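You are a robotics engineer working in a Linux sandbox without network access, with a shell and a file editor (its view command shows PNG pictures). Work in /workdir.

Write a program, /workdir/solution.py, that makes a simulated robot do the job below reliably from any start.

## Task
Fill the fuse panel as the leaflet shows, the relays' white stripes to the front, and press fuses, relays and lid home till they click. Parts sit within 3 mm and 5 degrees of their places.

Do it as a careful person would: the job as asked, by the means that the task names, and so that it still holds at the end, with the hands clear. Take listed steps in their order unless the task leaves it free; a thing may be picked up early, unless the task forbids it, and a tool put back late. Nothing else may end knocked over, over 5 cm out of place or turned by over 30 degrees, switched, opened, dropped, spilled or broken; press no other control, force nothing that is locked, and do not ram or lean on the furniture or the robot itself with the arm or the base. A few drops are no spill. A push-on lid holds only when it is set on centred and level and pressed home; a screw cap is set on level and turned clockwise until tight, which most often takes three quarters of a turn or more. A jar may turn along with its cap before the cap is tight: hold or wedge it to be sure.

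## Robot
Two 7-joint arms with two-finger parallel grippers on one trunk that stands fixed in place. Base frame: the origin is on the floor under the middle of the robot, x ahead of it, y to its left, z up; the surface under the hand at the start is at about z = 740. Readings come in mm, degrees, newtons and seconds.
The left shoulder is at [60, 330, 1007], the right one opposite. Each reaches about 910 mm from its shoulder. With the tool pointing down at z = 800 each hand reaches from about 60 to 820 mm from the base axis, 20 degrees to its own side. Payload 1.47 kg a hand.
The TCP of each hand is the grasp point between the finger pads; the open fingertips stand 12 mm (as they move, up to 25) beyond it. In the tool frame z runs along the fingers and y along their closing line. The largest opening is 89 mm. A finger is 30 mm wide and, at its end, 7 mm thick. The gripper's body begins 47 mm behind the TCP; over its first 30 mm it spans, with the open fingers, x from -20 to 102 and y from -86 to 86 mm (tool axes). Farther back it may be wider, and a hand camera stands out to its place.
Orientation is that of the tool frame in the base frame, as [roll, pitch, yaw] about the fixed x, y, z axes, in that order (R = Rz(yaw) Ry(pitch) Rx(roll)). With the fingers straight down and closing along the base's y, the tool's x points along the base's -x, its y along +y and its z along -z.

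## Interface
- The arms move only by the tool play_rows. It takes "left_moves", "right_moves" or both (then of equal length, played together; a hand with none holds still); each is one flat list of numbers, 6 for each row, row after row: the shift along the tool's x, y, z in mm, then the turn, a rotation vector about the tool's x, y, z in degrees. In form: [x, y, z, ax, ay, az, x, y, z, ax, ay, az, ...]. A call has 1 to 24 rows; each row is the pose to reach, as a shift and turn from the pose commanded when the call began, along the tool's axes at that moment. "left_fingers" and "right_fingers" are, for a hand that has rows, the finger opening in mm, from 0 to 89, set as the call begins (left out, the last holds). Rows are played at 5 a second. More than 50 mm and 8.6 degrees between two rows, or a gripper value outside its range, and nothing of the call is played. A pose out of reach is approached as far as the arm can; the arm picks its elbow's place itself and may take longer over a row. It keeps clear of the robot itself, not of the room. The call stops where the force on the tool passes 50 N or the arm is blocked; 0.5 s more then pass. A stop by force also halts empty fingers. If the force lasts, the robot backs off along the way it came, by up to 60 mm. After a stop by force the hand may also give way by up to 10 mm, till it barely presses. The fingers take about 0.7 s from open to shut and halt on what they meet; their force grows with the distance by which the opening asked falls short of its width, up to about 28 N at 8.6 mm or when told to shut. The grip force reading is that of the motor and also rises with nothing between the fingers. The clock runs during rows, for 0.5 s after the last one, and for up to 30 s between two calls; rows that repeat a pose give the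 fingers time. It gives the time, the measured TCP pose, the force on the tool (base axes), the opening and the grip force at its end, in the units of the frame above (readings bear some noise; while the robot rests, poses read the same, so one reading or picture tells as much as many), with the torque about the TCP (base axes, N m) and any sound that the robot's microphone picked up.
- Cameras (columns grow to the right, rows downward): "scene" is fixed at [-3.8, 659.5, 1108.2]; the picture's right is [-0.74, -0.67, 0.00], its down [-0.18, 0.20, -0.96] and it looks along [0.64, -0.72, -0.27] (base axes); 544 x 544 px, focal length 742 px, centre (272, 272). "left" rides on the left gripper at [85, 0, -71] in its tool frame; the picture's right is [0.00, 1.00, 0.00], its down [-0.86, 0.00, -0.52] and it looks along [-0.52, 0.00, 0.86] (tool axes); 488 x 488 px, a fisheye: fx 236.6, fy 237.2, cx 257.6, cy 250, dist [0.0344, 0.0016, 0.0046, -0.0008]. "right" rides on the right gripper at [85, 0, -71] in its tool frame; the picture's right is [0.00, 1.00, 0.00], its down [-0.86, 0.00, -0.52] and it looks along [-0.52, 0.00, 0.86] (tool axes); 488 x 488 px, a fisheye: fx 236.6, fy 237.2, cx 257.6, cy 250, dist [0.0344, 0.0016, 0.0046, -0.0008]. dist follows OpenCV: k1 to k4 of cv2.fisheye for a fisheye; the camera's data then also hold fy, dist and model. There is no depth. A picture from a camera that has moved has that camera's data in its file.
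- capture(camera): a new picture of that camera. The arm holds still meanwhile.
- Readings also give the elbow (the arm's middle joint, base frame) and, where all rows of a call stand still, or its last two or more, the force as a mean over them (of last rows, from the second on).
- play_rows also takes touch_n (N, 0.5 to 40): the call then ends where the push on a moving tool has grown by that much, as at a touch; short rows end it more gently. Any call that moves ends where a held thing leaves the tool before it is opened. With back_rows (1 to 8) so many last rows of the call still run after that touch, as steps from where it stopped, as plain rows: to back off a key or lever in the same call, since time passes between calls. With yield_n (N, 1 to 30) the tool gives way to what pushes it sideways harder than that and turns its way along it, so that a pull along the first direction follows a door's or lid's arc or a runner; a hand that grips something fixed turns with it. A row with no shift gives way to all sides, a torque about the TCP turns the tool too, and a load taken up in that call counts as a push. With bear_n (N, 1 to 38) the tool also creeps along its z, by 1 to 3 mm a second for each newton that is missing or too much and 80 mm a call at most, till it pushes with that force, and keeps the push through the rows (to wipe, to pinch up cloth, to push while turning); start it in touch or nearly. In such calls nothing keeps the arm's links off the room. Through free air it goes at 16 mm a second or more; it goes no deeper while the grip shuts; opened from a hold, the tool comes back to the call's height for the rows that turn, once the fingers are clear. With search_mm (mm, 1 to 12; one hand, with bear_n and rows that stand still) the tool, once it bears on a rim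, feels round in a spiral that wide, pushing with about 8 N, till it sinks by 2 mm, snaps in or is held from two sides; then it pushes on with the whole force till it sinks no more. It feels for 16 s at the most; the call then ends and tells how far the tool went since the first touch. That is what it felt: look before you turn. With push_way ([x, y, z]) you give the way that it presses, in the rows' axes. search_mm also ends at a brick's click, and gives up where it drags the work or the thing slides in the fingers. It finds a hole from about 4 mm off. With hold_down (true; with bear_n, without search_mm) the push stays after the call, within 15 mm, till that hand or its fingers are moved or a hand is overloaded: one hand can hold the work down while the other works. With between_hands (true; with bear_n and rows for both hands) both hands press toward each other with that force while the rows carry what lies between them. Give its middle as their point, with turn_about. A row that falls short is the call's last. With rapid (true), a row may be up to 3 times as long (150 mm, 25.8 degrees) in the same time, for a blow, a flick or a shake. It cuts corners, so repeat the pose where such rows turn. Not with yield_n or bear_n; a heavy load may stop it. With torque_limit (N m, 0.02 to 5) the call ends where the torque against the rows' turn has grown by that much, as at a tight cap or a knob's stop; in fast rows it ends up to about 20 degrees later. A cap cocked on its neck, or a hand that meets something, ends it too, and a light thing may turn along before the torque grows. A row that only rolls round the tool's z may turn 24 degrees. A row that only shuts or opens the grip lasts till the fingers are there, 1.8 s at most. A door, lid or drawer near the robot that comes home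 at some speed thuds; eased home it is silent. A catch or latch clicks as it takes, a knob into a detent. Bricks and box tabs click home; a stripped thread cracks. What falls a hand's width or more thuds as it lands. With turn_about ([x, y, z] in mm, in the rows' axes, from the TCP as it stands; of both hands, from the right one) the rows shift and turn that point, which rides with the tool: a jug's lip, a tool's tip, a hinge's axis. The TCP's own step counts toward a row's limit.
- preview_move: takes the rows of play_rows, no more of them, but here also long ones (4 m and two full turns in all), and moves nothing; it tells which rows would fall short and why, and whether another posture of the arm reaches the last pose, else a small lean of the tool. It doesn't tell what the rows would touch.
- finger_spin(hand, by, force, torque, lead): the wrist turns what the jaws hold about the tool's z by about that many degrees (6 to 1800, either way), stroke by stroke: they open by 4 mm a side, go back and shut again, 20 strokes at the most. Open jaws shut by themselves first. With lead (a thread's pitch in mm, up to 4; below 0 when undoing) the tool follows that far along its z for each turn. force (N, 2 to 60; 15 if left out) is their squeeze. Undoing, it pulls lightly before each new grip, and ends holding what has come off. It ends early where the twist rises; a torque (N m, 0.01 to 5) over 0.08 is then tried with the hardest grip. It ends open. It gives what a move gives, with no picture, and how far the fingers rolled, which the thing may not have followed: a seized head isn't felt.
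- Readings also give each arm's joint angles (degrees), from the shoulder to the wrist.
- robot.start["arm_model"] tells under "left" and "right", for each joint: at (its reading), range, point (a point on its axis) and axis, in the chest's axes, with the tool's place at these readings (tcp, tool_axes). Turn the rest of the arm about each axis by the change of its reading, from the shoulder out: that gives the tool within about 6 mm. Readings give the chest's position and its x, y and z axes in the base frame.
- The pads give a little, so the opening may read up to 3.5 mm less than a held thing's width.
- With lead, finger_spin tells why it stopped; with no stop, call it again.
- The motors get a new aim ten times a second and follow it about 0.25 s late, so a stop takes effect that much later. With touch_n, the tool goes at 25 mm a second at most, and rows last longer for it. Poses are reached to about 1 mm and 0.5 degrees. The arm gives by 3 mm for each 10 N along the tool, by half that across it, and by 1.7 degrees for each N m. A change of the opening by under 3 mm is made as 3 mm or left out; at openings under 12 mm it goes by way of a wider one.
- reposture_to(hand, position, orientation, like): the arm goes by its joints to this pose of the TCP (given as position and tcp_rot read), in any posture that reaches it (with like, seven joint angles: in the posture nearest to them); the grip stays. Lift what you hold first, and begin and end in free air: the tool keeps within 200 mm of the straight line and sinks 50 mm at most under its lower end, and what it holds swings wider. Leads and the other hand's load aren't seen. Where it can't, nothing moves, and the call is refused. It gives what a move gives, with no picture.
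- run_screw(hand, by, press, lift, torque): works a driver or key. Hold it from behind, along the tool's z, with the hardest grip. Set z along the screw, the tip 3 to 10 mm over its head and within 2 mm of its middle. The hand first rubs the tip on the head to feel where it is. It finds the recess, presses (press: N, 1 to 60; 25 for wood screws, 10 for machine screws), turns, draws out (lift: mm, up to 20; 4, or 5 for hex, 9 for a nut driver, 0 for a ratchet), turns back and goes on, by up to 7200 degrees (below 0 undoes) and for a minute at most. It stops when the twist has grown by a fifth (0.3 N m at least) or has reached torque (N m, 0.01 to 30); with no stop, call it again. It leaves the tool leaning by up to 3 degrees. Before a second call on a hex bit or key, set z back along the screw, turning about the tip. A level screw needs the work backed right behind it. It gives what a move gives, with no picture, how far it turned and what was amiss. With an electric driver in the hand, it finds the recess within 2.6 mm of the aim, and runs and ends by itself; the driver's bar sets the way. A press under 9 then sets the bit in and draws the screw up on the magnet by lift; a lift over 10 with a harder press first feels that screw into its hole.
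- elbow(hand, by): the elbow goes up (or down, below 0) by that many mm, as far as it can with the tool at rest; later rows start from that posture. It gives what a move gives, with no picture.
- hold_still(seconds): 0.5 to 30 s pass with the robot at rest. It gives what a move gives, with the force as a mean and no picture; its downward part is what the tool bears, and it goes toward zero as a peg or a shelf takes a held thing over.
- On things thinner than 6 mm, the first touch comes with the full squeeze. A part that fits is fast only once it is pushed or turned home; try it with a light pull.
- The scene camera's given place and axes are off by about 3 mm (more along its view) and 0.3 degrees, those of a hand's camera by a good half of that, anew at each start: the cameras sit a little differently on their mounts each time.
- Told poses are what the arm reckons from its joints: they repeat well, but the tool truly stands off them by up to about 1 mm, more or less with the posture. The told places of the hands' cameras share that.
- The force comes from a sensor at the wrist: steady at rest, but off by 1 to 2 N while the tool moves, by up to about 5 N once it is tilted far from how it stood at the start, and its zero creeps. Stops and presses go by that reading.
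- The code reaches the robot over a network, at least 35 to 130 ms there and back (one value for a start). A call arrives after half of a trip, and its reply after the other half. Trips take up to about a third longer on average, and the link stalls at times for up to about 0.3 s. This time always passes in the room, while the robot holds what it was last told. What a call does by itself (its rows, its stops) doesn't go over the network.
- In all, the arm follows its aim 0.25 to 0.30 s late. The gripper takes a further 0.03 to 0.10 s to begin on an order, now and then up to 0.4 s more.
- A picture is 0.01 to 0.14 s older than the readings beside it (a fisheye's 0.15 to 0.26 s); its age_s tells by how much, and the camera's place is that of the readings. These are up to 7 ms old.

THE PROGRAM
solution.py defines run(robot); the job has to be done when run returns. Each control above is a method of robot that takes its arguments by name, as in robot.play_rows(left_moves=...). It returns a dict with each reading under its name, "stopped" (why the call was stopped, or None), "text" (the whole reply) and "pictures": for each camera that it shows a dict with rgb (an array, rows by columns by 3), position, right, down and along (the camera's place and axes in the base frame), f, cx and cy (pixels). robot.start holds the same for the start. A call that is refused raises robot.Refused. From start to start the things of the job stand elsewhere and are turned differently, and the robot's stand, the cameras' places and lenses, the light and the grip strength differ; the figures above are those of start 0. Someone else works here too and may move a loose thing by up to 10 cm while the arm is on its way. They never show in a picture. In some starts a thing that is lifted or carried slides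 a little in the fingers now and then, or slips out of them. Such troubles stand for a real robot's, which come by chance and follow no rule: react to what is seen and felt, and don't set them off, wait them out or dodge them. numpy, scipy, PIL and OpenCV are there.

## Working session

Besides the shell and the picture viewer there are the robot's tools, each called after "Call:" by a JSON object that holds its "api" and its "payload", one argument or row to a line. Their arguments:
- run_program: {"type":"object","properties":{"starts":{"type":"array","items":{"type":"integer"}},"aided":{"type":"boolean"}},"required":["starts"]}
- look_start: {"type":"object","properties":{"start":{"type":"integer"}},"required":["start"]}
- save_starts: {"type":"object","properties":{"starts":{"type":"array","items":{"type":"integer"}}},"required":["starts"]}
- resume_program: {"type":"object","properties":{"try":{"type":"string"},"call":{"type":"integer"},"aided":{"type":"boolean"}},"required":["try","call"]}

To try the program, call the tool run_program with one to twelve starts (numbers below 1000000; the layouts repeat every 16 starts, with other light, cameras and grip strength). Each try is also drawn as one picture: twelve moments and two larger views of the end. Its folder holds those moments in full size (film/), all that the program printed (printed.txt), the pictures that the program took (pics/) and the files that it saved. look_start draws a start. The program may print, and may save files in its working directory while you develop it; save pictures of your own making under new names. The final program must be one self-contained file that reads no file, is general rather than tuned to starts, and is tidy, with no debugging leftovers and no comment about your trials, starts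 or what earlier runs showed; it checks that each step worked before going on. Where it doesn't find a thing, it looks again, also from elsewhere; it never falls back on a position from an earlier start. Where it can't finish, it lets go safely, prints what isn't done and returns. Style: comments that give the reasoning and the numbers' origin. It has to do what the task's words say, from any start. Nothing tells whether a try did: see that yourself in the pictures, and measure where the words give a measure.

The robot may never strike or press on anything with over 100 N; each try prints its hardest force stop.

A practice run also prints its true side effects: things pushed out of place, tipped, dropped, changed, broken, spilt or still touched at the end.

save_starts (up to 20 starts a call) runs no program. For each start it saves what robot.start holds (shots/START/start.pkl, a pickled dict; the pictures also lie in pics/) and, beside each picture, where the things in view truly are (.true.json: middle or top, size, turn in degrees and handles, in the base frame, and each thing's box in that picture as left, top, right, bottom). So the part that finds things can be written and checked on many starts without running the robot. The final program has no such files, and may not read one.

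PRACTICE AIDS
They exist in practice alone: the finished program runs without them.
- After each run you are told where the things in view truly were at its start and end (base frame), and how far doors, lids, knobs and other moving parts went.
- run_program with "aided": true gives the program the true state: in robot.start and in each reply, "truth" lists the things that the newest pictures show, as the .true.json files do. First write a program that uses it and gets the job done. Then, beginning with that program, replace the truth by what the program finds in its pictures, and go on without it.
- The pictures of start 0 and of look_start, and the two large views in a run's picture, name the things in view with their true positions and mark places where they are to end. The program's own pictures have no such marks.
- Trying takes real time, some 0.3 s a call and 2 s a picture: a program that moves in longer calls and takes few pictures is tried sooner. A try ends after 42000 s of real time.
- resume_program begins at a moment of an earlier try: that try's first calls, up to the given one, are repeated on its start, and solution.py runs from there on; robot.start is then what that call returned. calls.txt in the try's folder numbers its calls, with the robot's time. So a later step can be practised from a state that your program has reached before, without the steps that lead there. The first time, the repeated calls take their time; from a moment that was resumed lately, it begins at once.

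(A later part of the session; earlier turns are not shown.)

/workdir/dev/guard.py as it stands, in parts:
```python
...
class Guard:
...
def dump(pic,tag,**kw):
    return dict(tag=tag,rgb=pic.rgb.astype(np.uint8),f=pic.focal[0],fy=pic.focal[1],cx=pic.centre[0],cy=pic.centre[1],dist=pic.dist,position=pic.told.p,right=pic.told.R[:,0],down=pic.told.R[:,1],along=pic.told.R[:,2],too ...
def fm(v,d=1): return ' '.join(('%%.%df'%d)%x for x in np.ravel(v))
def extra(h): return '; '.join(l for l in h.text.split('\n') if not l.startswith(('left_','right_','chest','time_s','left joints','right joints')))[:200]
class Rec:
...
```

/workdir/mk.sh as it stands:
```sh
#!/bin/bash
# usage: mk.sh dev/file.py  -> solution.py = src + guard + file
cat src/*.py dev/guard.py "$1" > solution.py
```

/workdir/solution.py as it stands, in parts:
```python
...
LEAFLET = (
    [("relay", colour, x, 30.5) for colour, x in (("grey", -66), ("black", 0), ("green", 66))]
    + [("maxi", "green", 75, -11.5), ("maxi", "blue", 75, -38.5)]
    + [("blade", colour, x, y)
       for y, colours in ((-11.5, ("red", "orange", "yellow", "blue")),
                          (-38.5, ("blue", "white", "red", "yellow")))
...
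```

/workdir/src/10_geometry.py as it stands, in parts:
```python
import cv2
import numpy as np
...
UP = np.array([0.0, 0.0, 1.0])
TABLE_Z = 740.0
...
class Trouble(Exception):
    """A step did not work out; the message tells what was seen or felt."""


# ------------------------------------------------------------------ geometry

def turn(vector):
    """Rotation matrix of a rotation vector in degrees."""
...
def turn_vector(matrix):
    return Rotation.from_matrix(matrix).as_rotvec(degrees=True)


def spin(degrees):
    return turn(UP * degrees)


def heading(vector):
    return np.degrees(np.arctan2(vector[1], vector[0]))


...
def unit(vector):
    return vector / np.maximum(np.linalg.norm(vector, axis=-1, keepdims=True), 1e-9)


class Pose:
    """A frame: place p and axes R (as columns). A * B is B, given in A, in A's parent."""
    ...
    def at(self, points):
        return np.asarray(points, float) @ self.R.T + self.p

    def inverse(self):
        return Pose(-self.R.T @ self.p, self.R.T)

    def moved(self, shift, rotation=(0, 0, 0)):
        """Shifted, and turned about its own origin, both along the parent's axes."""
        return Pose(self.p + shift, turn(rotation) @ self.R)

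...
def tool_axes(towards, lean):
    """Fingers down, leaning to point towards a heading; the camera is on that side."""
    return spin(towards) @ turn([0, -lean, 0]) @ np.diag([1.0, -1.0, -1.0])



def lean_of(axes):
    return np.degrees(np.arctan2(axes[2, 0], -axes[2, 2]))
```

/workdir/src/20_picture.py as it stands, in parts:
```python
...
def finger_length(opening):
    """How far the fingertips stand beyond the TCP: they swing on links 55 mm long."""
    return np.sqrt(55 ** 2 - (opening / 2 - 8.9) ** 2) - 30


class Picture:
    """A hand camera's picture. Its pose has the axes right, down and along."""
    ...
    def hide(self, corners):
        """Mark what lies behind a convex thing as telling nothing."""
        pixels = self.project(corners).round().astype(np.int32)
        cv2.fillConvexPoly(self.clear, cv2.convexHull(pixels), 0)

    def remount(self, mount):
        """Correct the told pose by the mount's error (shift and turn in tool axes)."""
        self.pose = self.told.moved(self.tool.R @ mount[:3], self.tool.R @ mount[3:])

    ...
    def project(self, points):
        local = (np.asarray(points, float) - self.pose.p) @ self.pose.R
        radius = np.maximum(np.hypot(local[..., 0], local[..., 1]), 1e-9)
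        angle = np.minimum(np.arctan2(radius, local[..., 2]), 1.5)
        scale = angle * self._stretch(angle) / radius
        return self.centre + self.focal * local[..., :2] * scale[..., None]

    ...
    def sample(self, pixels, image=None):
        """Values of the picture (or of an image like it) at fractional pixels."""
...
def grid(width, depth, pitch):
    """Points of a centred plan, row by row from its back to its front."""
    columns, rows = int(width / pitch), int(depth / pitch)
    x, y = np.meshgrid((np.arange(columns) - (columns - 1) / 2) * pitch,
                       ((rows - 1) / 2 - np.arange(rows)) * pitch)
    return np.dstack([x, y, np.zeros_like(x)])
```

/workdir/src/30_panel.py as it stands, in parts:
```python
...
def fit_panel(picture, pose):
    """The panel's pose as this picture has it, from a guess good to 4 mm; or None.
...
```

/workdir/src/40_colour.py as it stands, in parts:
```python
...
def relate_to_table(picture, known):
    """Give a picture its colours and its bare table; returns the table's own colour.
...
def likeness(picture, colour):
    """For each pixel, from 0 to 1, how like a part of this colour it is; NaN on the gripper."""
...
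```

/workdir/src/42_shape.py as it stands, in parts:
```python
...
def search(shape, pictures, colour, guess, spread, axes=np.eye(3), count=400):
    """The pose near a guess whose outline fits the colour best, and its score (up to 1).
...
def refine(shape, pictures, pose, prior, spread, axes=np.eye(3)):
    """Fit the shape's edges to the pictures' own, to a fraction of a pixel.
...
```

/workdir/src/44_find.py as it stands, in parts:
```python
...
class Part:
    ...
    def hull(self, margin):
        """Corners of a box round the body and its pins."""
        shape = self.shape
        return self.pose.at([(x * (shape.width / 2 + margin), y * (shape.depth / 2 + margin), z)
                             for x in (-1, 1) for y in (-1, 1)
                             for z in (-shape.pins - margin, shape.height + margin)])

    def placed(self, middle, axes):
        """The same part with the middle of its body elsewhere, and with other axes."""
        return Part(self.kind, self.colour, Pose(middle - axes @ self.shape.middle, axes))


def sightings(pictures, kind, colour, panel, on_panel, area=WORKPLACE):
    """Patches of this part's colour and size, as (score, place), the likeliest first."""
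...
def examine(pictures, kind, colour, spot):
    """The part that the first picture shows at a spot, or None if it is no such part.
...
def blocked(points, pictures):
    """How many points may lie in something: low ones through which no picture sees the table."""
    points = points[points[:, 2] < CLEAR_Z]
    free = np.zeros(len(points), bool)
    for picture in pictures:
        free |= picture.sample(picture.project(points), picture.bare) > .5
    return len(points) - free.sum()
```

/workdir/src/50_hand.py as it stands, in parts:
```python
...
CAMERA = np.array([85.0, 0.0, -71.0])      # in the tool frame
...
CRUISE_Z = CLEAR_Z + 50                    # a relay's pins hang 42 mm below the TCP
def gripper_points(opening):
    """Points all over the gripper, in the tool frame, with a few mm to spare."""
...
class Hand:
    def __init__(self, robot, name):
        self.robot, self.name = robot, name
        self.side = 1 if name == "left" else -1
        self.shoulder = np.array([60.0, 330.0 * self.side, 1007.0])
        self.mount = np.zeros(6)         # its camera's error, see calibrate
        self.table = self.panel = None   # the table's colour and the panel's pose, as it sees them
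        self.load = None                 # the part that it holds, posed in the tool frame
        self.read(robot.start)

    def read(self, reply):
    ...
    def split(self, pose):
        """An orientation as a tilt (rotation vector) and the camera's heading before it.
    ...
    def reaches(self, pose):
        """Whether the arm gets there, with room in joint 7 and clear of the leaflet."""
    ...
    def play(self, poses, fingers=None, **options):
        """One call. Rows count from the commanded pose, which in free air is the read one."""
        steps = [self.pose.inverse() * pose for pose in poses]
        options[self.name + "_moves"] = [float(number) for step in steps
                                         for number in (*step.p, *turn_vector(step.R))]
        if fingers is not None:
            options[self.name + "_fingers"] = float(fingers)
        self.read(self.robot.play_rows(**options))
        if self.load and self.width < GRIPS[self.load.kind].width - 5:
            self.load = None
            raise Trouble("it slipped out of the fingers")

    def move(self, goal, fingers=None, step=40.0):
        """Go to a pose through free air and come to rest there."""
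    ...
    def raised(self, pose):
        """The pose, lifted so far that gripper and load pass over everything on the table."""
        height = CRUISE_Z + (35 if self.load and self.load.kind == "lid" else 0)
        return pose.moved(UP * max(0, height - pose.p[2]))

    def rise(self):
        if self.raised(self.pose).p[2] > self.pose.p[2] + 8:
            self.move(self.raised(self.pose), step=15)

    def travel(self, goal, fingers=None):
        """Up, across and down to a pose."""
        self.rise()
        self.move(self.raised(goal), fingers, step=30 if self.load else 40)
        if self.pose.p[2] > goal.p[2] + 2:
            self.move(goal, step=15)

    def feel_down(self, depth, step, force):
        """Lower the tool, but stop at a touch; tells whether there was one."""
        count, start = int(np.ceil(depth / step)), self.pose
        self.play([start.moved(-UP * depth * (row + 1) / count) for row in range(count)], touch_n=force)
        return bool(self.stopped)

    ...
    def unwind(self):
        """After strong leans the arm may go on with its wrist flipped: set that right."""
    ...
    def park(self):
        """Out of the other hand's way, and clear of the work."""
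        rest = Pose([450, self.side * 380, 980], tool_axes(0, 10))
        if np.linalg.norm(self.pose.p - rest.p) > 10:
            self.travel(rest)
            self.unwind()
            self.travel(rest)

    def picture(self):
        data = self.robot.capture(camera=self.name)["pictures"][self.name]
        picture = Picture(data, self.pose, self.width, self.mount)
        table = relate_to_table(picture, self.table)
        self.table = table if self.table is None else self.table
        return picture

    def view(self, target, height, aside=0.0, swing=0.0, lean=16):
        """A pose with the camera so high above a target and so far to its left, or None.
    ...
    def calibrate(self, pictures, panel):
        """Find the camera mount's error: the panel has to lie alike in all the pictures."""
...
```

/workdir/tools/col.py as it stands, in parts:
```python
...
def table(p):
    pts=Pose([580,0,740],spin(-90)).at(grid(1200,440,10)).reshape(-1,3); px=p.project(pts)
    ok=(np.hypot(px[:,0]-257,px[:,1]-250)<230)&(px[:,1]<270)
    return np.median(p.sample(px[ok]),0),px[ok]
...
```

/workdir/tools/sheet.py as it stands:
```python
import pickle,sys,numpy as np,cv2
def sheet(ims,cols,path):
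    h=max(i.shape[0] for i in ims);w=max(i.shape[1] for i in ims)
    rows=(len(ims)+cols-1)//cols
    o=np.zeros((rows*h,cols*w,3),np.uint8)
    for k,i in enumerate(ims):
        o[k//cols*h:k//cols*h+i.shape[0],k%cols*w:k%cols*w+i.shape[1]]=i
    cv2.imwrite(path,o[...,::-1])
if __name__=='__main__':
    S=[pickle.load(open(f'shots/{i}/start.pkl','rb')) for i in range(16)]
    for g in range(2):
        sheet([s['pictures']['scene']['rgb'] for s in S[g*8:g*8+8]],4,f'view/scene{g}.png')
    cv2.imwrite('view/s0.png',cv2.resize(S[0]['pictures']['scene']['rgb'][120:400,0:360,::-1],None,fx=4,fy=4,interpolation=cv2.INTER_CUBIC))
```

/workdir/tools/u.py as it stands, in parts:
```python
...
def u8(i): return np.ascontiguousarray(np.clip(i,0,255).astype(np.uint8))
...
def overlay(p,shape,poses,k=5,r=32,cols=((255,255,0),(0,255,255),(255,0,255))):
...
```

```bash
cd /workdir; sed -i 's/^import cv2$/from collections import namedtuple\n\nimport cv2/' src/10_geometry.py; cat > src/48_grips.py <<'E'


# ------------------------------------------------------------------ grips
# Every part is taken by its ends, so that the fingers fit between its neighbours in the panel
# and the camera looks at it from behind. A grasp is the tool's pose in the part's frame.

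# opening: before the grip; width: as read in the grip; floor: height of the fingers' lowest
# corner above the part's underside; seat: height of that underside above the panel when home;
# entry: that height where the part meets the panel; catch: how far off it still finds its way in.
Grip = namedtuple("Grip", "opening width floor seat entry catch")
GRIPS = {"relay": Grip(45, 28.4, 4.0, .8, 11.5, 1.5), "maxi": Grip(41, 29.3, 4.0, .6, 12.6, 1.2),
         "blade": Grip(27, 19.1, 3.0, .1, 6.5, 1.0), "lid": Grip(85, 69.9, 48.0, -12, 0, 1.8)}
LEANS = (10, 16, 22, 28, 34, 40, 46, 52)   # leaning the tool lets the arm reach farther
TIP_FROM, TIP_TO = -30, 60     # the widest leans at which camera and wrist keep off the table
PIVOT_LEAN, PIVOT_TO = 50, 22  # the lean while a fuse is pivoted, and that at which it is upright after


def end_grasp(kind, lean):
    """For an upright part. The more the fingers lean, the nearer their corner comes to it."""
    grip, axes = GRIPS[kind], tool_axes(90, lean)
    ahead = min(SHAPES[kind].depth, 28) / 4 + 8 * max(0, 1 - lean / 45)
    corner = np.array([0, -ahead, grip.floor])
    return Pose(corner - axes @ [-15, 0, finger_length(grip.width)], axes)


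def relay_grasp(relay, towards, lean):
    """For a relay however it rests: the fingertips at the middle of its body."""
    axes = tool_axes(towards, lean)
    return relay.pose.inverse() * Pose(relay.middle - 21 * axes[:, 2], axes)


def flat_grasp(fuse, towards):
    """For a lying fuse: its cap 4 mm inside the fingers' corner, their tips 1 mm off the floor."""
    shape, axes = fuse.shape, tool_axes(towards, 0)
    cap = fuse.pose.at(UP * (shape.height - 1.5))
    side = np.sign(axes[:, 0] @ fuse.pose.R[:, 2])
    tip = finger_length(GRIPS[fuse.kind].width)
    return fuse.pose.inverse() * Pose(cap - axes @ [-11 * side, 0, tip + 1 - shape.depth / 2], axes)
E
cat > src/60_job.py <<'E'


# ------------------------------------------------------------------ the job

# Where to try next after a miss, in steps of a part's catch: most often it is off to the back
# or front, because one camera tells a held part's distance least well.
HOPS = ((0, 0), (0, 1), (0, -1), (1, 0), (-1, 0), (0, 2), (0, -2), (1, 1), (-1, -1), (1, -1), (-1, 1))
PROBE_N = 8.5        # a part that has missed its socket doesn't give under this
PUSH_N = 42.0        # fits take up to about 35 N, and a call stops at 50


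class Job:
    def __init__(self, robot):
        self.hands = [Hand(robot, "right"), Hand(robot, "left")]
        self.panel = None
        self.overview = []       # pictures of the whole workplace
        self.seated = []         # the parts that are home
        self.lead = None         # where the part in work was last seen or let go

    def only(self, hand):
        """Make room for one hand."""
        for other in self.hands:
            if other is not hand:
                other.park()
        return hand

    # ---- looking

    def look(self, hand, view, fingers=0):
        hand.travel(view, fingers)
        picture = hand.picture()
        for part in self.seated:
            picture.hide(part.hull(2))
        return picture

    def survey(self, number):
        """Picture the workplace: at first from high up, then from lower and from other places."""
        self.overview = []
        for hand in self.hands:
            self.only(hand)
            if number == 0:
                spots = [(610, -450), (610, -150)] if hand.side < 0 else [(610, 250), (610, 50)]
            else:
                across = (-560, -380, -200) if hand.side < 0 else (330, 150, -30)
                spots = [(x, y + 45 * (number - 1)) for x, way in ((480, 1), (720, -1)) for y in across[::way]]
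            views = [hand.view(np.array([*spot, TABLE_Z]), 250 if number else 330) for spot in spots]
            self.overview += [self.look(hand, view) for view in views if view]

    def prepare(self):
        """Find the panel, and let each hand learn its camera's mount on it."""
        for number in range(3):
            self.survey(number)
            score, self.panel = max(map(search_panel, self.overview), key=lambda found: found[0])
            if score > .35:
                break
        else:
            raise Trouble("the panel is nowhere to be seen")
        for hand in self.hands[::-1]:
            self.only(hand).panel = self.panel
            views = [hand.view(self.panel.p, 185, 0, swing, lean)
                     for swing, lean in ((-45, 16), (0, 38), (0, 4), (45, 16))]
            hand.calibrate([self.look(hand, view) for view in views if view], self.panel)
            self.panel = hand.panel
            for picture in self.overview:
                if picture.hand is hand:
                    picture.remount(hand.mount)

    def find(self, kind, colour):
        """Look closely at each likely place; when none is left, survey anew."""
        for number in range(4):
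            if number:
                self.survey(number)
            places = [place for _, place in sightings(self.overview, kind, colour, self.panel, number > 0)]
            if self.lead is not None:
                places.insert(0, self.lead)
            for place in places:
                part = self.inspect(kind, colour, place)
                if part:
                    self.lead = part.middle
                    return part
                self.lead = None
        raise NotFound("it is nowhere to be seen")

    def inspect(self, kind, colour, place):
        """The wanted part at or near a place, from two close pictures; or None."""
        height = 230 if kind == "lid" else 180
        hands = [hand for hand in self.hands if hand.view(place, height)]
        if not hands:
            return None
        hand = self.only(min(hands, key=lambda hand: np.linalg.norm(place - hand.shoulder)))
        wide = self.look(hand, hand.view(place, height))
        size = 560 if kind == "lid" else 320
        spots = sightings([wide], kind, colour, self.panel, kind != "lid", (Pose(place, spin(-90)), size, size))
        spots.sort(key=lambda spot: np.linalg.norm(spot[1] - place) / 300 - spot[0])
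        for _, spot in spots[:2]:
            views = [hand.view(spot, height - 15, aside) for aside in (-80 * hand.side, 80 * hand.side, 0)]
            if not views[2] or not any(views[:2]):
                continue
            above = wide if np.linalg.norm((spot - place)[:2]) < 60 else self.look(hand, views[2])
            pictures = [above, self.look(hand, views[0] or views[1])]
            part = examine(pictures, kind, colour, spot)
            if part:
                part.pictures = pictures
                return part
        return None

    # ---- handling

    def feasible(self, hand, pose):
        return hand.reaches(pose) and hand.reaches(hand.raised(pose))

    def pick(self, hand, part, grasp):
        """Take a part. It may have been moved meanwhile, so go in gently and look once more."""
        grip = GRIPS[part.kind]
        self.only(hand).travel((part.pose * grasp).moved(UP * 45), grip.opening)
        for _ in range(3):
            goal = part.pose * grasp
            hand.move(Pose([*goal.p[:2], hand.pose.p[2]], goal.R))
            touched = hand.feel_down(hand.pose.p[2] - goal.p[2] - 3, 5, 4)
            if touched:
                raise Trouble("the fingers met something on the way down")
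            picture = hand.picture()
            pose, score = search(part.shape, [picture], part.colour, part.pose, (3, 3, .3, 0, 0, 4))
            if score < .2:
                raise Trouble("it is no longer where it was seen")
            part.pose = refine(part.shape, [picture], pose, part.pose, (2, 2, .3, 0, 0, 3))
            off = goal.inverse() * (part.pose * grasp)
            if abs(off.p[0]) < 2 and abs(off.p[1]) < 1.5 and abs(turn_vector(off.R)).max() < 4:
                break
            hand.move(hand.pose.moved(UP * 30), step=15)
        if part.kind != "relay" and part.pose.R[2, 2] < .5:
            # A lying fuse is so thin that the fingers have to feel for its floor.
            hand.feel_down(8, 1.5, 3)
            hand.play([hand.pose.moved(UP * 1.2)] * 2)
        else:
            hand.play([hand.pose.moved(-UP * (hand.pose.p[2] - goal.p[2]))] * 2)
        for picture in self.overview:
            picture.hide(part.hull(5))
        hand.grip(0)
        if abs(hand.width - grip.width) > 2.5:
            raise Trouble(f"the fingers shut to {hand.width:.1f} mm, not to {grip.width}")
        # The pads centre the part between them and square it up.
        held = hand.pose.inverse() * part.pose
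        planned = grasp.inverse()
        hand.load = part.placed(held.at(part.shape.middle) * [1, 0, 1], planned.R)
        hand.play([hand.pose.moved(UP * rise) for rise in (2, 5, 9, 14, 20, 28)])

    def measure(self, hand):
        """See how the load sits in the fingers now: it can slide and pivot between the pads."""
        load, picture = hand.load, hand.picture()
        expected = hand.pose * load.pose
        spread = np.array((3, 1, 3, 1, 3, 3) if load.kind == "lid" else (2, .3, 2, .5, 6, .5))
        pose, score = search(load.shape, [picture], load.colour, expected, 1.5 * spread, hand.pose.R)
        pose = refine(load.shape, [picture], pose if score > .25 else expected, expected, spread, hand.pose.R)
        load.pose = hand.pose.inverse() * pose

    def put_down(self, hand, spot, axes):
        """Set the load down on the table with the tool's axes as given, and let go."""
        load = hand.load
        goal = Pose([*(spot[:2] - (axes @ load.middle)[:2]), 0], axes)
        lowest = goal.at(np.vstack([load.hull(0), gripper_points(hand.width)[:12]]))[:, 2].min()
        hand.travel(goal.moved(UP * (TABLE_Z + 40 - lowest)))
        if hand.feel_down(30, 5, 4) or not hand.feel_down(18, 1.2, 3):
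            raise Trouble("the table is not where it should be set down")
        self.lead = hand.pose.at(load.middle)
        self.let_go(hand)

    def let_go(self, hand):
        opening, hand.load = GRIPS[hand.load.kind].opening, None
        hand.grip(opening)
        hand.rise()

    def free_spot(self, hand, near, pictures, choices):
        """The nearest spot on the table and a choice, for which all poses are feasible and clear.

        choices(spot) yields (choice, [(hand, tool pose, opening), ...]).
        """
        spots = [np.array([x, y, TABLE_Z]) for x in range(430, 640, 35) for y in range(-540, 330, 35)]
        room = grid(70, 70, 10).reshape(-1, 3) + 12 * UP
        best = None
        for spot in sorted(spots, key=lambda spot: np.linalg.norm(spot - near)):
            if blocked(room + spot, pictures):
                continue
            for choice, poses in choices(spot):
                if all(self.feasible(hand, pose) for hand, pose, _ in poses):
                    count = sum(blocked(pose.at(gripper_points(opening)), pictures) for _, pose, opening in poses)
                    if count == 0:
                        return spot, choice
                    if best is None or count < best[0]:
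                        best = count, spot, choice
        if best is None or best[0] > 4:
            raise Trouble("there is no free place on the table to turn it")
        return best[1:]

    def look_round(self, hand, part):
        """New pictures of the table in front of a hand, to tell where there is room."""
        middle = np.clip(part.middle[1], *sorted((-350 * -hand.side, -100 * hand.side - 100)))
        views = [hand.view(np.array([530, middle + y, TABLE_Z]), 300, lean=4) for y in (-130, 130)]
        return [self.look(self.only(hand), view) for view in views if view]

    # ---- seating

    def home(self, kind, x, y, panel):
        return panel * Pose([x, y, GRIPS[kind].seat])

    def porch(self, hand, socket):
        """A pose in front of the panel, where the load shows against bare table."""
        load, options = hand.load, []
        for x in (0, -60, 60, -120, 120):
            for y in (-150, -200):
                pose = hand.raised(self.panel * Pose([socket[0] + x, y, 0]) * load.pose.inverse())
                eye, corners = pose.at(CAMERA), pose.at(load.hull(6))
                behind = eye + (corners - eye) * (TABLE_Z + 15 - eye[2]) / (corners[:, 2:] - eye[2])
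                options.append((not hand.reaches(pose), blocked(behind, self.overview), len(options), pose))
        return min(options)[-1]

    def press(self, hand, goal):
        """Lower the load into its socket and push till it clicks; tells whether it did.

        The arm gives sideways under a push, which would pivot the part in the fingers, so
        each step also yields to the sideways force. After a miss the load is lifted again.
        """
        load, grip = hand.load, GRIPS[hand.load.kind]
        start = goal.moved(UP * (grip.entry - grip.seat + 4))
        hand.move(start, step=10)
        rest, yielded, touch, entered, clicked = hand.force, np.zeros(2), None, False, False
        for _ in range(45):
            force = hand.force - rest
            height = hand.pose.p[2] - goal.p[2]
            if force[2] > 1.8 and touch is None:
                touch = height
            if force[2] > PROBE_N and not entered:
                entered = touch - height > .6 or height < grip.entry - grip.seat - 3
                if not entered:
                    break
            if force[2] > PUSH_N or height < -2:
                break
            if touch is None:
                sideways = np.clip(.6 * (goal.p - hand.pose.p)[:2], -.6, .6) * (height > grip.entry - grip.seat - 2)
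            else:
                sideways = .27 * force[:2]
                yielded += sideways
            hand.play([hand.pose.moved([*sideways, -2.5 if entered else -1.7])])
            clicked = "snap" in hand.text
            if clicked:
                break
        # The arm's stiffness is 1.15 N/mm: take the push off the way it came on.
        hand.play([hand.pose.moved([*-.8 * yielded, .75 * (hand.force - rest)[2]])] * 2)
        for _ in range(3):
            force = hand.force - rest
            if force[2] < 2.5:
                break
            hand.play([hand.pose.moved([*.27 * force[:2], .6 * force[2]])])
        if not clicked:
            hand.play([hand.pose.moved(UP * (start.p[2] - hand.pose.p[2] + 2))] * 2)
        return clicked, entered, height

    def seat(self, hand, x, y):
        load, grip = hand.load, GRIPS[hand.load.kind]
        for _ in range(3):
            hand.travel(self.porch(hand, (x, y)))
            self.measure(hand)
            home = self.home(load.kind, x, y, hand.panel)
            hand.travel((home * load.pose.inverse()).moved(UP * (grip.entry - grip.seat + 14)))
            # Seen from here, socket and load share the errors of the arm and of the camera.
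            seen = load.kind != "lid" and fit_panel(hand.picture(), hand.panel)
            if seen:
                home = Pose(self.home(load.kind, x, y, seen).p, home.R)
            for hop in HOPS:
                goal = home * Pose([*np.multiply(hop, 1.25 * grip.catch), 0]) * load.pose.inverse()
                clicked, entered, height = self.press(hand, goal)
                if clicked:
                    self.seated.append(Part(load.kind, load.colour, home))
                    self.let_go(hand)
                    return
                if entered or height > grip.entry - grip.seat + 3:
                    break
        raise Trouble("it does not click into its place")

    # ---- one part, from wherever it is to its place

    def cheapest(self, options):
        options = list(options)
        return min(options, key=lambda option: option[0])[1:] if options else None

    def in_the_way(self, part, grasp):
        return blocked((part.pose * grasp).at(gripper_points(GRIPS[part.kind].opening)), part.pictures)

    def direct_grasps(self, part, x, y):
        """Grasps of an upright part that also do for seating it, as (cost, hand, part, grasp)."""
        home = self.home(part.kind, x, y, self.panel)
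        for hand in self.hands:
            for angle in (0,) if part.kind == "relay" else (0, 180):
                same = part.placed(part.middle, spin(angle) @ part.pose.R)
                for lean in LEANS:
                    grasp = end_grasp(part.kind, lean)
                    if self.feasible(hand, same.pose * grasp) and self.feasible(hand, home * grasp):
                        _, camera, outward = hand.split(same.pose * grasp)
                        cost = lean + abs(camera - outward) / 20 + np.linalg.norm(same.middle - hand.shoulder) / 50
                        yield cost, hand, same, grasp
                        break

    def install(self, kind, colour, x, y):
        self.lead = None
        for _ in range(12):
            try:
                part = self.find(kind, colour)
                upright = part.pose.R[2, 2] > .5
                direct = upright and self.cheapest(self.direct_grasps(part, x, y))
                if direct:
                    hand, part, grasp = direct
                    self.pick(hand, part, grasp)
                elif kind == "relay":
                    self.right_relay(part, x, y)
                    continue
                elif upright:
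                    raise NotFound("no hand reaches both it and its place")
                else:
                    hand = self.raise_fuse(part, x, y)
                    if hand is None:
                        continue
                self.seat(hand, x, y)
                hand.unwind()
                return
            except NotFound:
                raise
            except Trouble as trouble:
                print(f"{colour} {kind}: {trouble}")
                self.recover()
        raise Trouble("too many attempts went wrong")

    def right_relay(self, relay, x, y):
        """One step towards a relay that stands with its stripe to the front."""
        opening, sideways = GRIPS["relay"].opening, relay.pose.R[2, 2] ** 2 < .5
        across = heading(relay.pose.R[:, 2 if sideways else 1])
        grasps = [(hand, relay_grasp(relay, across + angle, lean), angle, lean)
                  for hand in self.hands for angle in (0, 90, 180, 270) for lean in (TIP_FROM, 5, 15, 25, 35)]
        grasps = [option for option in grasps if self.feasible(option[0], relay.pose * option[1])]
        if not grasps:
            raise NotFound("no hand reaches it")
        nearest = min((option[0] for option in grasps), key=lambda hand: np.linalg.norm(relay.middle - hand.shoulder))
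        relay.pictures = relay.pictures + self.look_round(nearest, relay)

        def cost(hand, grasp, angle, lean):
            # Pins between the pads would spoil the grip.
            return (10 * self.in_the_way(relay, grasp) + abs(lean) / 3 + 5 * (hand is not nearest)
                    + 1000 * (sideways and angle % 180))

        tipping = [option for option in grasps if option[3] == TIP_FROM and relay.pose.R[2, 2] < .5
                   and not (sideways and option[2]) and not self.in_the_way(relay, option[1])]
        hand, grasp, angle, lean = min(tipping or [option for option in grasps if option[3] > 0],
                                       key=lambda option: cost(*option))

        def choices(spot):
            outward = heading(spot - hand.shoulder)
            for swing in (0, 30, -30, 60, -60) + (() if tipping else (90, -90, 120, -120)):
                axes = tool_axes(outward + swing, TIP_TO if tipping else lean)
                turned = axes @ grasp.R.T
                after = relay.placed(spot + UP * (24.6 if turned[2, 2] > .5 else 13.7), turned)
                poses = [(hand, after.pose * grasp, opening)]
                if turned[2, 2] < .5 and not tipping:
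                    towards = heading(turned[:, 2]) if sideways else outward + swing
                    poses.append((hand, after.pose * relay_grasp(after, towards, TIP_FROM), opening))
                elif not tipping and not any(self.direct_grasps(after, x, y)):
                    continue
                yield axes, poses

        spot, axes = self.free_spot(hand, relay.middle, relay.pictures, choices)
        self.pick(hand, relay, grasp)
        self.put_down(hand, spot, axes)
        hand.unwind()

    def raise_fuse(self, fuse, x, y):
        raise NotFound("it lies flat")

    def recover(self):
        """After a trouble: no load in the hands, and the fingers clear of everything."""
        for hand in self.hands:
            if hand.load:
                raise NotFound("still held")
            if hand.pose.p[2] < CRUISE_Z - 20:
                hand.grip(max(hand.width + 8, 20) if hand.width < 80 else 89)
                hand.rise()
            hand.unwind()


def run(robot):
    job = Job(robot)
    steps = LEAFLET + [("lid", "black", 0, 0)]
    try:
        job.prepare()
        while steps:
            job.install(*steps[0])
            steps.pop(0)
    except (Trouble, robot.Refused) as trouble:
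        print(f"Stopped: {trouble}. Not fitted:", ", ".join(f"{colour} {kind}" for kind, colour, *_ in steps))
    for hand in job.hands:
        hand.park()
E
python3 - <<'E'
s=open('/workdir/src/10_geometry.py').read()
s=s.replace('''or felt."""
''','''or felt."""


class NotFound(Trouble):
    """A trouble that another attempt would not mend."""
''',1)
open('/workdir/src/10_geometry.py','w').write(s)
s=open('/workdir/src/50_hand.py').read()
s=s.replace("        table = relate_to_table(picture, self.table)\n","        picture.hand = self\n        table = relate_to_table(picture, self.table)\n")
s=s.replace('''        if self.load and self.width < GRIPS[self.load.kind].width - 5:
            self.load = None
            raise Trouble("it slipped out of the fingers")
''','''        if self.load and self.width < GRIPS[self.load.kind].width - 5:
            self.lost_at, self.load = self.pose.at(self.load.middle), None
            raise Trouble("it slipped out of the fingers")
''')
s=s.replace("        self.read(robot.start)\n","        self.lost_at = None              # where a load slipped out\n        self.read(robot.start)\n")
open('/workdir/src/50_hand.py','w').write(s)
s=open('/workdir/src/60_job.py').read()
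s=s.replace('''            if hand.load:
                raise NotFound("still held")
''','''            if hand.load:
                raise NotFound("still held")
            if hand.lost_at is not None:
                self.lead, hand.lost_at = np.append(hand.lost_at[:2], TABLE_Z + 20), None
''')
open('/workdir/src/60_job.py','w').write(s)
E
cat > dev/main.py <<'E'

# ---- dev tracing
import sys, os, traceback
_LOG=[]; _G={}
def _say(*a):
    r=_G.get('r'); print('[%d %.0fs]'%(r.n,r.last['time_s']) if r else '',*a)
def _truth(kind,colour,near):
    r=_G['r']
    T=[t for t in (_G.get('T') or []) if (t['name'].startswith(colour+' '+kind) if kind!='lid' else 'lid' in t['name'])]
    return min(T,key=lambda t:np.linalg.norm(np.array(t['centre'])-near)) if T else None
def _cmp(part,pose=None):
    pose=pose or part.pose; sh=part.shape
    c=pose.at(UP*((sh.height-sh.pins)/2 if part.kind!='lid' else 32)); t=_truth(part.kind,part.colour,c)
    return 'at %s yaw %.0f tilt %.0f'%(fm(c),pose.yaw,np.degrees(np.arccos(np.clip(pose.R[2,2],-1,1))))+(' | err %s yaw %s tilt %s'%(fm(c-t['centre']),t['yaw'],t['tilt']) if t else '')
def _wrap(owner,name,after=None,before=None):
    f=owner[name] if isinstance(owner,dict) else getattr(owner,name)
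    def g(*a,**k):
        if before: before(*a,**k)
        o=f(*a,**k)
        if after: after(o,*a,**k)
        return o
    if isinstance(owner,dict): owner[name]=g
    else: setattr(owner,name,g)
def _pic(p,h):
    r=_G['r']; _G['T']=r.truth; _G['k']=_G.get('k',-1)+1
    tag='>'.join([f.name for f in traceback.extract_stack() if f.name in ('survey','prepare','inspect','pick','measure','seat','look_round','raise_fuse','verify','press_home')][-2:])
    e=dump(p,tag,hand=h.name,width=h.width,q=h.joints,truth=r.truth,mount=h.mount.copy(),table=h.table,call=r.n,step=_G.get('step'),load=h.load and (h.load.pose.p,h.load.pose.R),panel=h.panel and (h.panel.p,h.panel.R))
    e['rgb']=cv2.imencode('.png',e['rgb'])[1].tobytes()
    with open('P.pkl','ab') as f: pickle.dump(e,f)
def _search(o,shape,pictures,colour,guess,*a,**k):
    _G.setdefault('sc',[]).append(round(float(o[1]),2))
    with open('S.pkl','ab') as f: pickle.dump((_G['k'],'search',(guess.p,guess.R),(o[0].p,o[0].R),float(o[1])),f)
def _refine(o,shape,pictures,pose,prior,*a,**k):
    with open('S.pkl','ab') as f: pickle.dump((_G['k'],'refine',(prior.p,prior.R),(o.p,o.R),0),f)
def _sc(): s=_G.get('sc',[]); _G['sc']=[]; return s
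def _install(job,*step): _G['step']=step; _say('=====',*step)
def _measure0(job,h): _G['was']=h.load.pose
def _measure(o,job,h):
    w,n=_G['was'],h.load.pose; tip=-UP*h.load.shape.pins
    _say('measure #%d'%_G['k'],_sc(),'tip moved',fm(n.at(tip)-w.at(tip)),'turn',fm(turn_vector(n.R@w.R.T)),_cmp(h.load,h.pose*n))
def _press0(job,h,goal,*a): _G['trace']=[]; _G['goal']=goal; _G['f0']=None
def _play(o,h,poses,*a,**k):
    if 'trace' in _G:
        if _G['f0'] is None: _G['f0']=h.force
        _G['trace'].append((h.pose.p-_G['goal'].p,h.force-_G['f0']))
    x=extra(h)
    if x and 'as much as was asked' not in x and not ('snap' in x and 'trace' in _G): _say('   !',h.name,x,'q',fm(h.joints,0))
def _press(o,job,h,goal,*a):
    T=_G.pop('trace'); i=[k for k,t in enumerate(T) if t[1][2]>1.8]; i=i[0] if i else len(T)-1
    _say('press',o,'xy',fm(T[i][0][:2]),'|',' '.join('%.1f/%.0f'%(p[2],F[2]) for p,F in T[max(0,i-1):]),'side %.1f'%max(np.hypot(*F[:2]) for p,F in T))
_wrap(Hand,'picture',_pic); _wrap(Hand,'play',_play); _wrap(globals(),'search',_search); _wrap(globals(),'refine',_refine)
_wrap(Hand,'calibrate',lambda o,h,*a:_say('calib',h.name,fm(h.mount,2),fm(h.panel.p),'%.2f'%h.panel.yaw))
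_wrap(globals(),'examine',lambda o,ps,k,c,spot:_say('examine #%d'%_G['k'],fm(spot[:2],0),_sc(),o and _cmp(o)))
_wrap(Job,'survey',None,lambda job,n:_say('survey',n))
_wrap(Job,'install',None,_install); _wrap(Job,'measure',_measure,_measure0); _wrap(Job,'press',_press,_press0)
_wrap(Job,'pick',lambda o,job,h,part,g:_say('picked #%d'%_G['k'],h.name,'lean %.0f'%lean_of(h.pose.R),'head %.0f'%h.pose.yaw,_sc(),'w',h.width,_cmp(part),'q',fm(h.joints,0)))
_wrap(Job,'put_down',lambda o,job,h,spot,axes:_say('put down',fm(spot[:2],0),'lean %.0f'%lean_of(axes),'head %.0f'%heading(axes[:,0]),'q',fm(h.joints,0)))
def _fp(o,p,pose):
    if _G.get('step'): _say('  panel #%d'%_G['k'],o and (fm(o.at([*_G['step'][2:],0])-pose.at([*_G['step'][2:],0])),round(o.yaw-pose.yaw,2)))
_wrap(globals(),'fit_panel',_fp)
_run=run
def run(robot):
    _G['r']=Guard(robot,4000,3000); t0=time.time()
    try: _run(_G['r'])
    finally: _say('end real %.0f'%(time.time()-t0),'pictures',_G.get('k'))
E
./mk.sh dev/main.py; python3 -c "import solution"
```

```text
(no output)
```

Call:
{"api": "run_program", "payload": {
  "starts": [0],
  "aided": true
}}

```text
start 0: the program ran to its end; ended at 480 s after 387 calls; force stops 1, the hardest at 50 N; side effects: none; picture: runs/028_start0/film.png
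truly, at the start (base frame, mm): grey relay middle [468.0, -312.0, 759.0], turned -98.0 degrees; black relay middle [576.0, -398.0, 754.0], turned 116.0 degrees; green relay middle [446.0, -157.0, 759.0], turned -120.0 degrees; green maxi fuse middle [696.0, 168.0, 764.0], turned -122.0 degrees; blue maxi fuse middle [728.0, 219.0, 764.0], turned -122.0 degrees; red blade fuse middle [567.0, 234.0, 757.0], turned -82.0 degrees; orange blade fuse middle [529.0, 182.0, 757.0], turned -82.0 degrees; yellow blade fuse middle [579.0, 143.0, 757.0], turned -82.0 degrees; blue blade fuse middle [517.0, 273.0, 757.0], turned -82.0 degrees; blue blade fuse middle [573.0, 188.0, 757.0], turned -82.0 degrees; white blade fuse middle [536.0, 137.0, 757.0], turned -82.0 degrees; red blade fuse middle [523.0, 228.0, 757.0], turned -82.0 degrees; yellow blade fuse middle [560.0, 279.0, 757.0], turned -82.0 degrees; panel lid middle [714.0, -313.0, 772.0], turned -92.0 degrees; long fuse holder middle [548.0, 208.0, 747.0], turned -82.0 degrees; short fuse holder middle [712.0, 194.0, 750.0], turned -122.0 degrees
truly, at the end (base frame, mm): grey relay middle [670.0, 35.0, 785.0], turned -90.0 degrees; black relay middle [569.0, -476.0, 754.0], turned -105.0 degrees; green relay middle [446.0, -157.0, 759.0], turned -120.0 degrees; green maxi fuse middle [696.0, 168.0, 764.0], turned -122.0 degrees; blue maxi fuse middle [728.0, 219.0, 764.0], turned -122.0 degrees; red blade fuse middle [567.0, 234.0, 757.0], turned -82.0 degrees; orange blade fuse middle [529.0, 182.0, 757.0], turned -82.0 degrees; yellow blade fuse middle [579.0, 143.0, 757.0], turned -82.0 degrees; blue blade fuse middle [517.0, 273.0, 757.0], turned -82.0 degrees; blue blade fuse middle [573.0, 188.0,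 757.0], turned -82.0 degrees; white blade fuse middle [536.0, 137.0, 757.0], turned -82.0 degrees; red blade fuse middle [523.0, 228.0, 757.0], turned -82.0 degrees; yellow blade fuse middle [560.0, 279.0, 757.0], turned -82.0 degrees; panel lid middle [714.0, -313.0, 772.0], turned -92.0 degrees; long fuse holder middle [548.0, 208.0, 747.0], turned -82.0 degrees; short fuse holder middle [712.0, 194.0, 750.0], turned -122.0 degrees
 52 57 -46 71 41 62 5
[359 440s]    ! left stops so far: 1, the hardest at 50 N q 51 58 -46 72 41 62 4
[360 441s]    ! left stops so far: 1, the hardest at 50 N q 51 58 -46 72 40 62 5
black relay: the left hand does not get to [686.  66. 816.]
[361 444s]    ! left stops so far: 1, the hardest at 50 N q 51 58 -46 72 40 63 5
[362 445s]    ! left stops so far: 1, the hardest at 50 N q 52 54 -47 70 37 67 6
[363 446s]    ! left stops so far: 1, the hardest at 50 N q 51 54 -47 69 37 68 6
[364 448s]    ! left stops so far: 1, the hardest at 50 N q 64 35 -47 105 40 38 -25
[365 449s]    ! left stops so far: 1, the hardest at 50 N q 63 36 -45 106 41 37 -26
[367 450s]    ! left stops so far: 1, the hardest at 50 N q 63 35 -46 105 39 39 -25
[368 452s]    ! left stops so far: 1, the hardest at 50 N q 72 36 -47 103 38 39 -16
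[369 453s]    ! left stops so far: 1, the hardest at 50 N q 71 38 -45 104 39 37 -17
[370 453s] examine #77 686 62 [0.35, 0.3, 0.25, 0.25] at 682.4 66.2 750.8 yaw 91 tilt 90 | err 113.4 542.2 -3.2 yaw -105.0 tilt 90
[371 455s]    ! left stops so far: 1, the hardest at 50 N q 72 36 -47 104 37 39 -16
[372 456s]    ! left stops so far: 1, the hardest at 50 N q 92 16 -57 107 15 61 -11
[374 459s]    ! left stops so far: 1, the hardest at 50 N q 78 -27 -56 132 -26 62 21
[376 461s]    ! left stops so far: 1, the hardest at 50 N q 51 54 -46 70 37 66 6
[377 462s]    ! left stops so far: 1, the hardest at 50 N q 51 56 -46 71 41 62 4
[378 464s]    ! left stops so far: 1, the hardest at 50 N q 51 57 -45 71 40 63 5
[379 465s]    ! left stops so far: 1, the hardest at 50 N q 51 57 -45 72 40 62 5
[380 466s]    ! left stops so far: 1, the hardest at 50 N q 52 58 -46 72 40 62 5
black relay: the left hand does not get to [686.  66. 817.]
[381 468s]    ! left stops so far: 1, the hardest at 50 N q 51 57 -46 72 40 62 5
[382 470s]    ! left stops so far: 1, the hardest at 50 N q 52 54 -47 71 37 66 7
[383 471s]    ! left stops so far: 1, the hardest at 50 N q 51 54 -47 69 37 67 7
Stopped: too many attempts went wrong. Not fitted: black relay, green relay, green maxi, blue maxi, red blade, orange blade, yellow blade, blue blade, blue blade, white blade, red blade, yellow blade, black lid
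[384 474s]    ! left stops so far: 1, the hardest at 50 N q 123 32 -137 139 28 58 -30
[385 475s]    ! left stops so far: 1, the hardest at 50 N q 123 32 -137 139 28 58 -30
[387 480s]    ! left stops so far: 1, the hardest at 50 N q -5 -23 -2 140 0 53 -8
[387 480s] end real 456 pictures 79
```

```bash
cd /workdir; grep -v "stops so far: 1, the hardest at 50 N q" runs/028_start0/printed.txt | cut -c1-260 | head -60
```

```text
[0 0s] survey 0
[24 36s] calib left -0.19 1.08 3.25 0.06 -0.20 -0.05 639.4 -31.2 776.0 -90.04
[35 50s] calib right 0.34 0.14 -0.87 0.09 -0.19 0.03 639.2 -31.4 776.0 -90.19
[35 50s] ===== relay grey -66 30.3
[42 59s] examine #13 576 -403 [0.52, 0.48, 0.23, 0.23] None
[49 65s] examine #15 466 -304 [0.58, 0.69, 0.5, 0.24] at 467.6 -312.9 757.9 yaw -97 tilt 0 | err -0.4 -0.9 -1.1 yaw -98.0 tilt 0
[57 76s] picked #16 right lean 10 head -6 [0.45] w 28.1 at 466.9 -312.8 758.2 yaw -97 tilt 0 | err -1.1 -0.8 -0.8 yaw -98.0 tilt 0 q -2 0 4 151 -6 19 14
[60 81s] measure #17 [0.59] tip moved 0.6 -0.0 0.7 turn 0.1 2.2 -0.1 at 490.3 35.5 837.1 yaw -90 tilt 2 | err -1.7 0.5 -1.9 yaw -90.0 tilt 2
[63 85s]   panel #18 ('-0.3 0.4 0.1', np.float64(-0.07))
[84 102s] press (True, np.True_, np.float64(1.9051488242454298)) xy -0.1 0.0 | 8.3/0 6.8/2 6.4/3 6.0/5 5.6/6 5.2/8 4.7/10 3.8/11 3.6/13 3.3/15 3.0/18 2.7/19 2.3/22 1.9/24 -1.8/21 -1.8/7 -1.8/1 side 4.1
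[86 105s] ===== relay black 0 30.3
[94 114s] examine #20 576 -400 [0.51, 0.48, 0.24, 0.25] at 575.0 -398.7 754.8 yaw 24 tilt 90 | err -1.0 -0.7 0.8 yaw 116.0 tilt 90
[107 132s] picked #23 right lean 5 head -66 [0.69] w 28.1 at 574.9 -398.5 754.3 yaw 26 tilt 90 | err -1.1 -0.5 0.3 yaw 116.0 tilt 90 q -11 21 4 119 -10 37 67
[114 147s] put down 570 -470 lean 5 head 75 q -40 20 25 112 -4 50 -89
[121 155s] examine #25 568 -475 [0.56, 0.56, 0.23, 0.21] None
[129 163s] examine #27 660 -405 [0.22, 0.29, 0.27, 0.26] None
[137 171s] examine #29 756 -92 [0.24, 0.18, 0.14, 0.14] None
[145 180s] examine #31 690 -134 [0.25, 0.18, 0.18, 0.19] None
[157 191s] examine #34 748 -97 [0.25, 0.2, 0.15, 0.14] None
[161 196s] examine #35 589 -132 [0.31, 0.27, 0.19, 0.23] None
[171 208s] examine #37 686 64 [0.42, 0.31, 0.26, 0.27] at 681.5 65.3 751.8 yaw 90 tilt 90 | err 112.5 541.3 -2.2 yaw -105.0 tilt 90
black relay: the left hand does not get to [685.  65. 818.]
[191 233s] examine #41 685 61 [0.38, 0.25, 0.25, 0.26] at 682.0 66.1 751.1 yaw 90 tilt 90 | err 113.0 542.1 -2.9 yaw -105.0 tilt 90
black relay: the left hand does not get to [686.  66. 817.]
[211 258s] examine #45 686 62 [0.36, 0.24, 0.25, 0.26] at 682.1 66.2 751.3 yaw 90 tilt 90 | err 113.1 542.2 -2.7 yaw -105.0 tilt 90
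black relay: the left hand does not get to [686.  66. 817.]
[232 285s] examine #49 688 60 [0.36, 0.28, 0.27, 0.25] at 682.1 65.8 752.0 yaw 90 tilt 90 | err 113.1 541.8 -2.0 yaw -105.0 tilt 90
black relay: the left hand does not get to [686.  66. 818.]
[252 309s] examine #53 686 61 [0.37, 0.3, 0.24, 0.25] at 681.7 65.3 752.7 yaw 90 tilt 90 | err 112.7 541.3 -1.3 yaw -105.0 tilt 90
black relay: the left hand does not get to [686.  65. 819.]
[272 333s] examine #57 685 61 [0.39, 0.24, 0.26, 0.25] at 682.5 66.3 750.3 yaw 90 tilt 90 | err 113.5 542.3 -3.7 yaw -105.0 tilt 90
black relay: the left hand does not get to [686.  66. 816.]
[292 357s] examine #61 686 62 [0.36, 0.25, 0.24, 0.25] at 682.1 66.2 750.4 yaw 90 tilt 90 | err 113.1 542.2 -3.6 yaw -105.0 tilt 90
black relay: the left hand does not get to [686.  66. 816.]
[312 382s] examine #65 686 62 [0.39, 0.3, 0.24, 0.25] at 682.3 66.3 751.2 yaw 90 tilt 90 | err 113.3 542.3 -2.8 yaw -105.0 tilt 90
black relay: the left hand does not get to [686.  66. 817.]
[332 405s] examine #69 686 62 [0.34, 0.24, 0.25, 0.25] at 682.3 66.2 749.9 yaw 90 tilt 90 | err 113.3 542.2 -4.1 yaw -105.0 tilt 90
[340 417s]    ! left stops so far: 1, the hardest at 50 N; stopped in row 2 (left hand): the force on the tool passed its limit at 50 N (the readings are from after the stop); the commanded pose is now the measured one q 52 58 -46 72 40 62 4
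black relay: the left hand was stopped: stopped in row 2 (left hand): the force on the tool passed its limit at 50 N (the readings are from after the stop); the commanded pose is now the measured one
[350 428s] examine #73 686 62 [0.37, 0.3, 0.24, 0.25] at 682.2 66.1 750.4 yaw 91 tilt 90 | err 113.2 542.1 -3.6 yaw -105.0 tilt 90
black relay: the left hand does not get to [686.  66. 816.]
[370 453s] examine #77 686 62 [0.35, 0.3, 0.25, 0.25] at 682.4 66.2 750.8 yaw 91 tilt 90 | err 113.4 542.2 -3.2 yaw -105.0 tilt 90
black relay: the left hand does not get to [686.  66. 817.]
Stopped: too many attempts went wrong. Not fitted: black relay, green relay, green maxi, blue maxi, red blade, orange blade, yellow blade, blue blade, blue blade, white blade, red blade, yellow blade, black lid
[387 480s] end real 456 pictures 79
```

```bash
cd /workdir; cat >> tools/u.py <<'E'
def _all(path):
    out=[]
    with open(path,'rb') as f:
        while True:
            try: out.append(pickle.load(f))
            except EOFError: return out
class Run:
    def __init__(s,n):
        s.dir=glob.glob('/workdir/runs/%s*'%n)[0]; s.E=_all(s.dir+'/P.pkl'); s.S=_all(s.dir+'/S.pkl')
    def __getitem__(s,k):
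        e=dict(s.E[k]); e['rgb']=cv2.imdecode(np.frombuffer(e['rgb'],np.uint8),1)
        p=Picture(e,Pose(*e['tool']),e['width'],e['mount']); relate_to_table(p,e['table']); p.e=e; p.k=k; p.tag=e['tag']; return p
    def fits(s,k): return [(w,Pose(*a),Pose(*b),sc) for kk,w,a,b,sc in s.S if kk==k]
    def ks(s,tag): return [k for k,e in enumerate(s.E) if e['tag'].endswith(tag)]
COL=dict(red=(255,0,0),blue=(0,80,255),green=(0,255,0),yellow=(255,255,0),orange=(255,128,0),grey=(110,110,110),white=(145,145,145))
def paint(p):
    o=np.zeros_like(p.rgb)
    for c,v in COL.items(): o+=np.nan_to_num(likeness(p,c))[...,None]*v
    o[p.clear<.5]=p.rgb[p.clear<.5]*[1,.5,1]+[30,0,30]
    return u8(o)
E
sed -i "s/if not l.startswith(('left_'/if not l.startswith(('stops so far','left_'/" dev/guard.py
cat > tools/v9.py <<'E'
exec(open('tools/u.py').read())
R=Run('028'); ims=[u8(R[k].rgb) for k in (21,22,24)]+[u8(R[25].rgb)]
ps=[R[24],R[25]]; w,a,b,_=R.fits(25)[-1]; sh=SHAPES['relay']
ims+=[np.hstack([overlay(p,sh,[b],3,40) for p in ps])]
part=Part('relay','black',b)
points, normals = part.pose.at(part.shape.patches), part.shape.normals @ part.pose.R.T
for p in ps:
    facing = np.einsum("fpk,fk->fp", unit(p.pose.p - points), normals); print(facing.mean(1)); print(p.sample(p.project(points),p.colours)[...,2][facing.mean(1)>.1])
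sheet(ims,3,'view/a.png')
E
python3 tools/v9.py
```

```text
[-0.08 -0.07 -0.06 -0.08 -1.    1.  ]
[[-0.43 -0.25 -0.34 -0.49]]
[-0.08 -0.44 -0.06  0.32 -0.93  0.91]
[[-0.44 -0.2  -0.06 -0.11]
 [-0.16 -0.21 -0.19 -0.2 ]]
```

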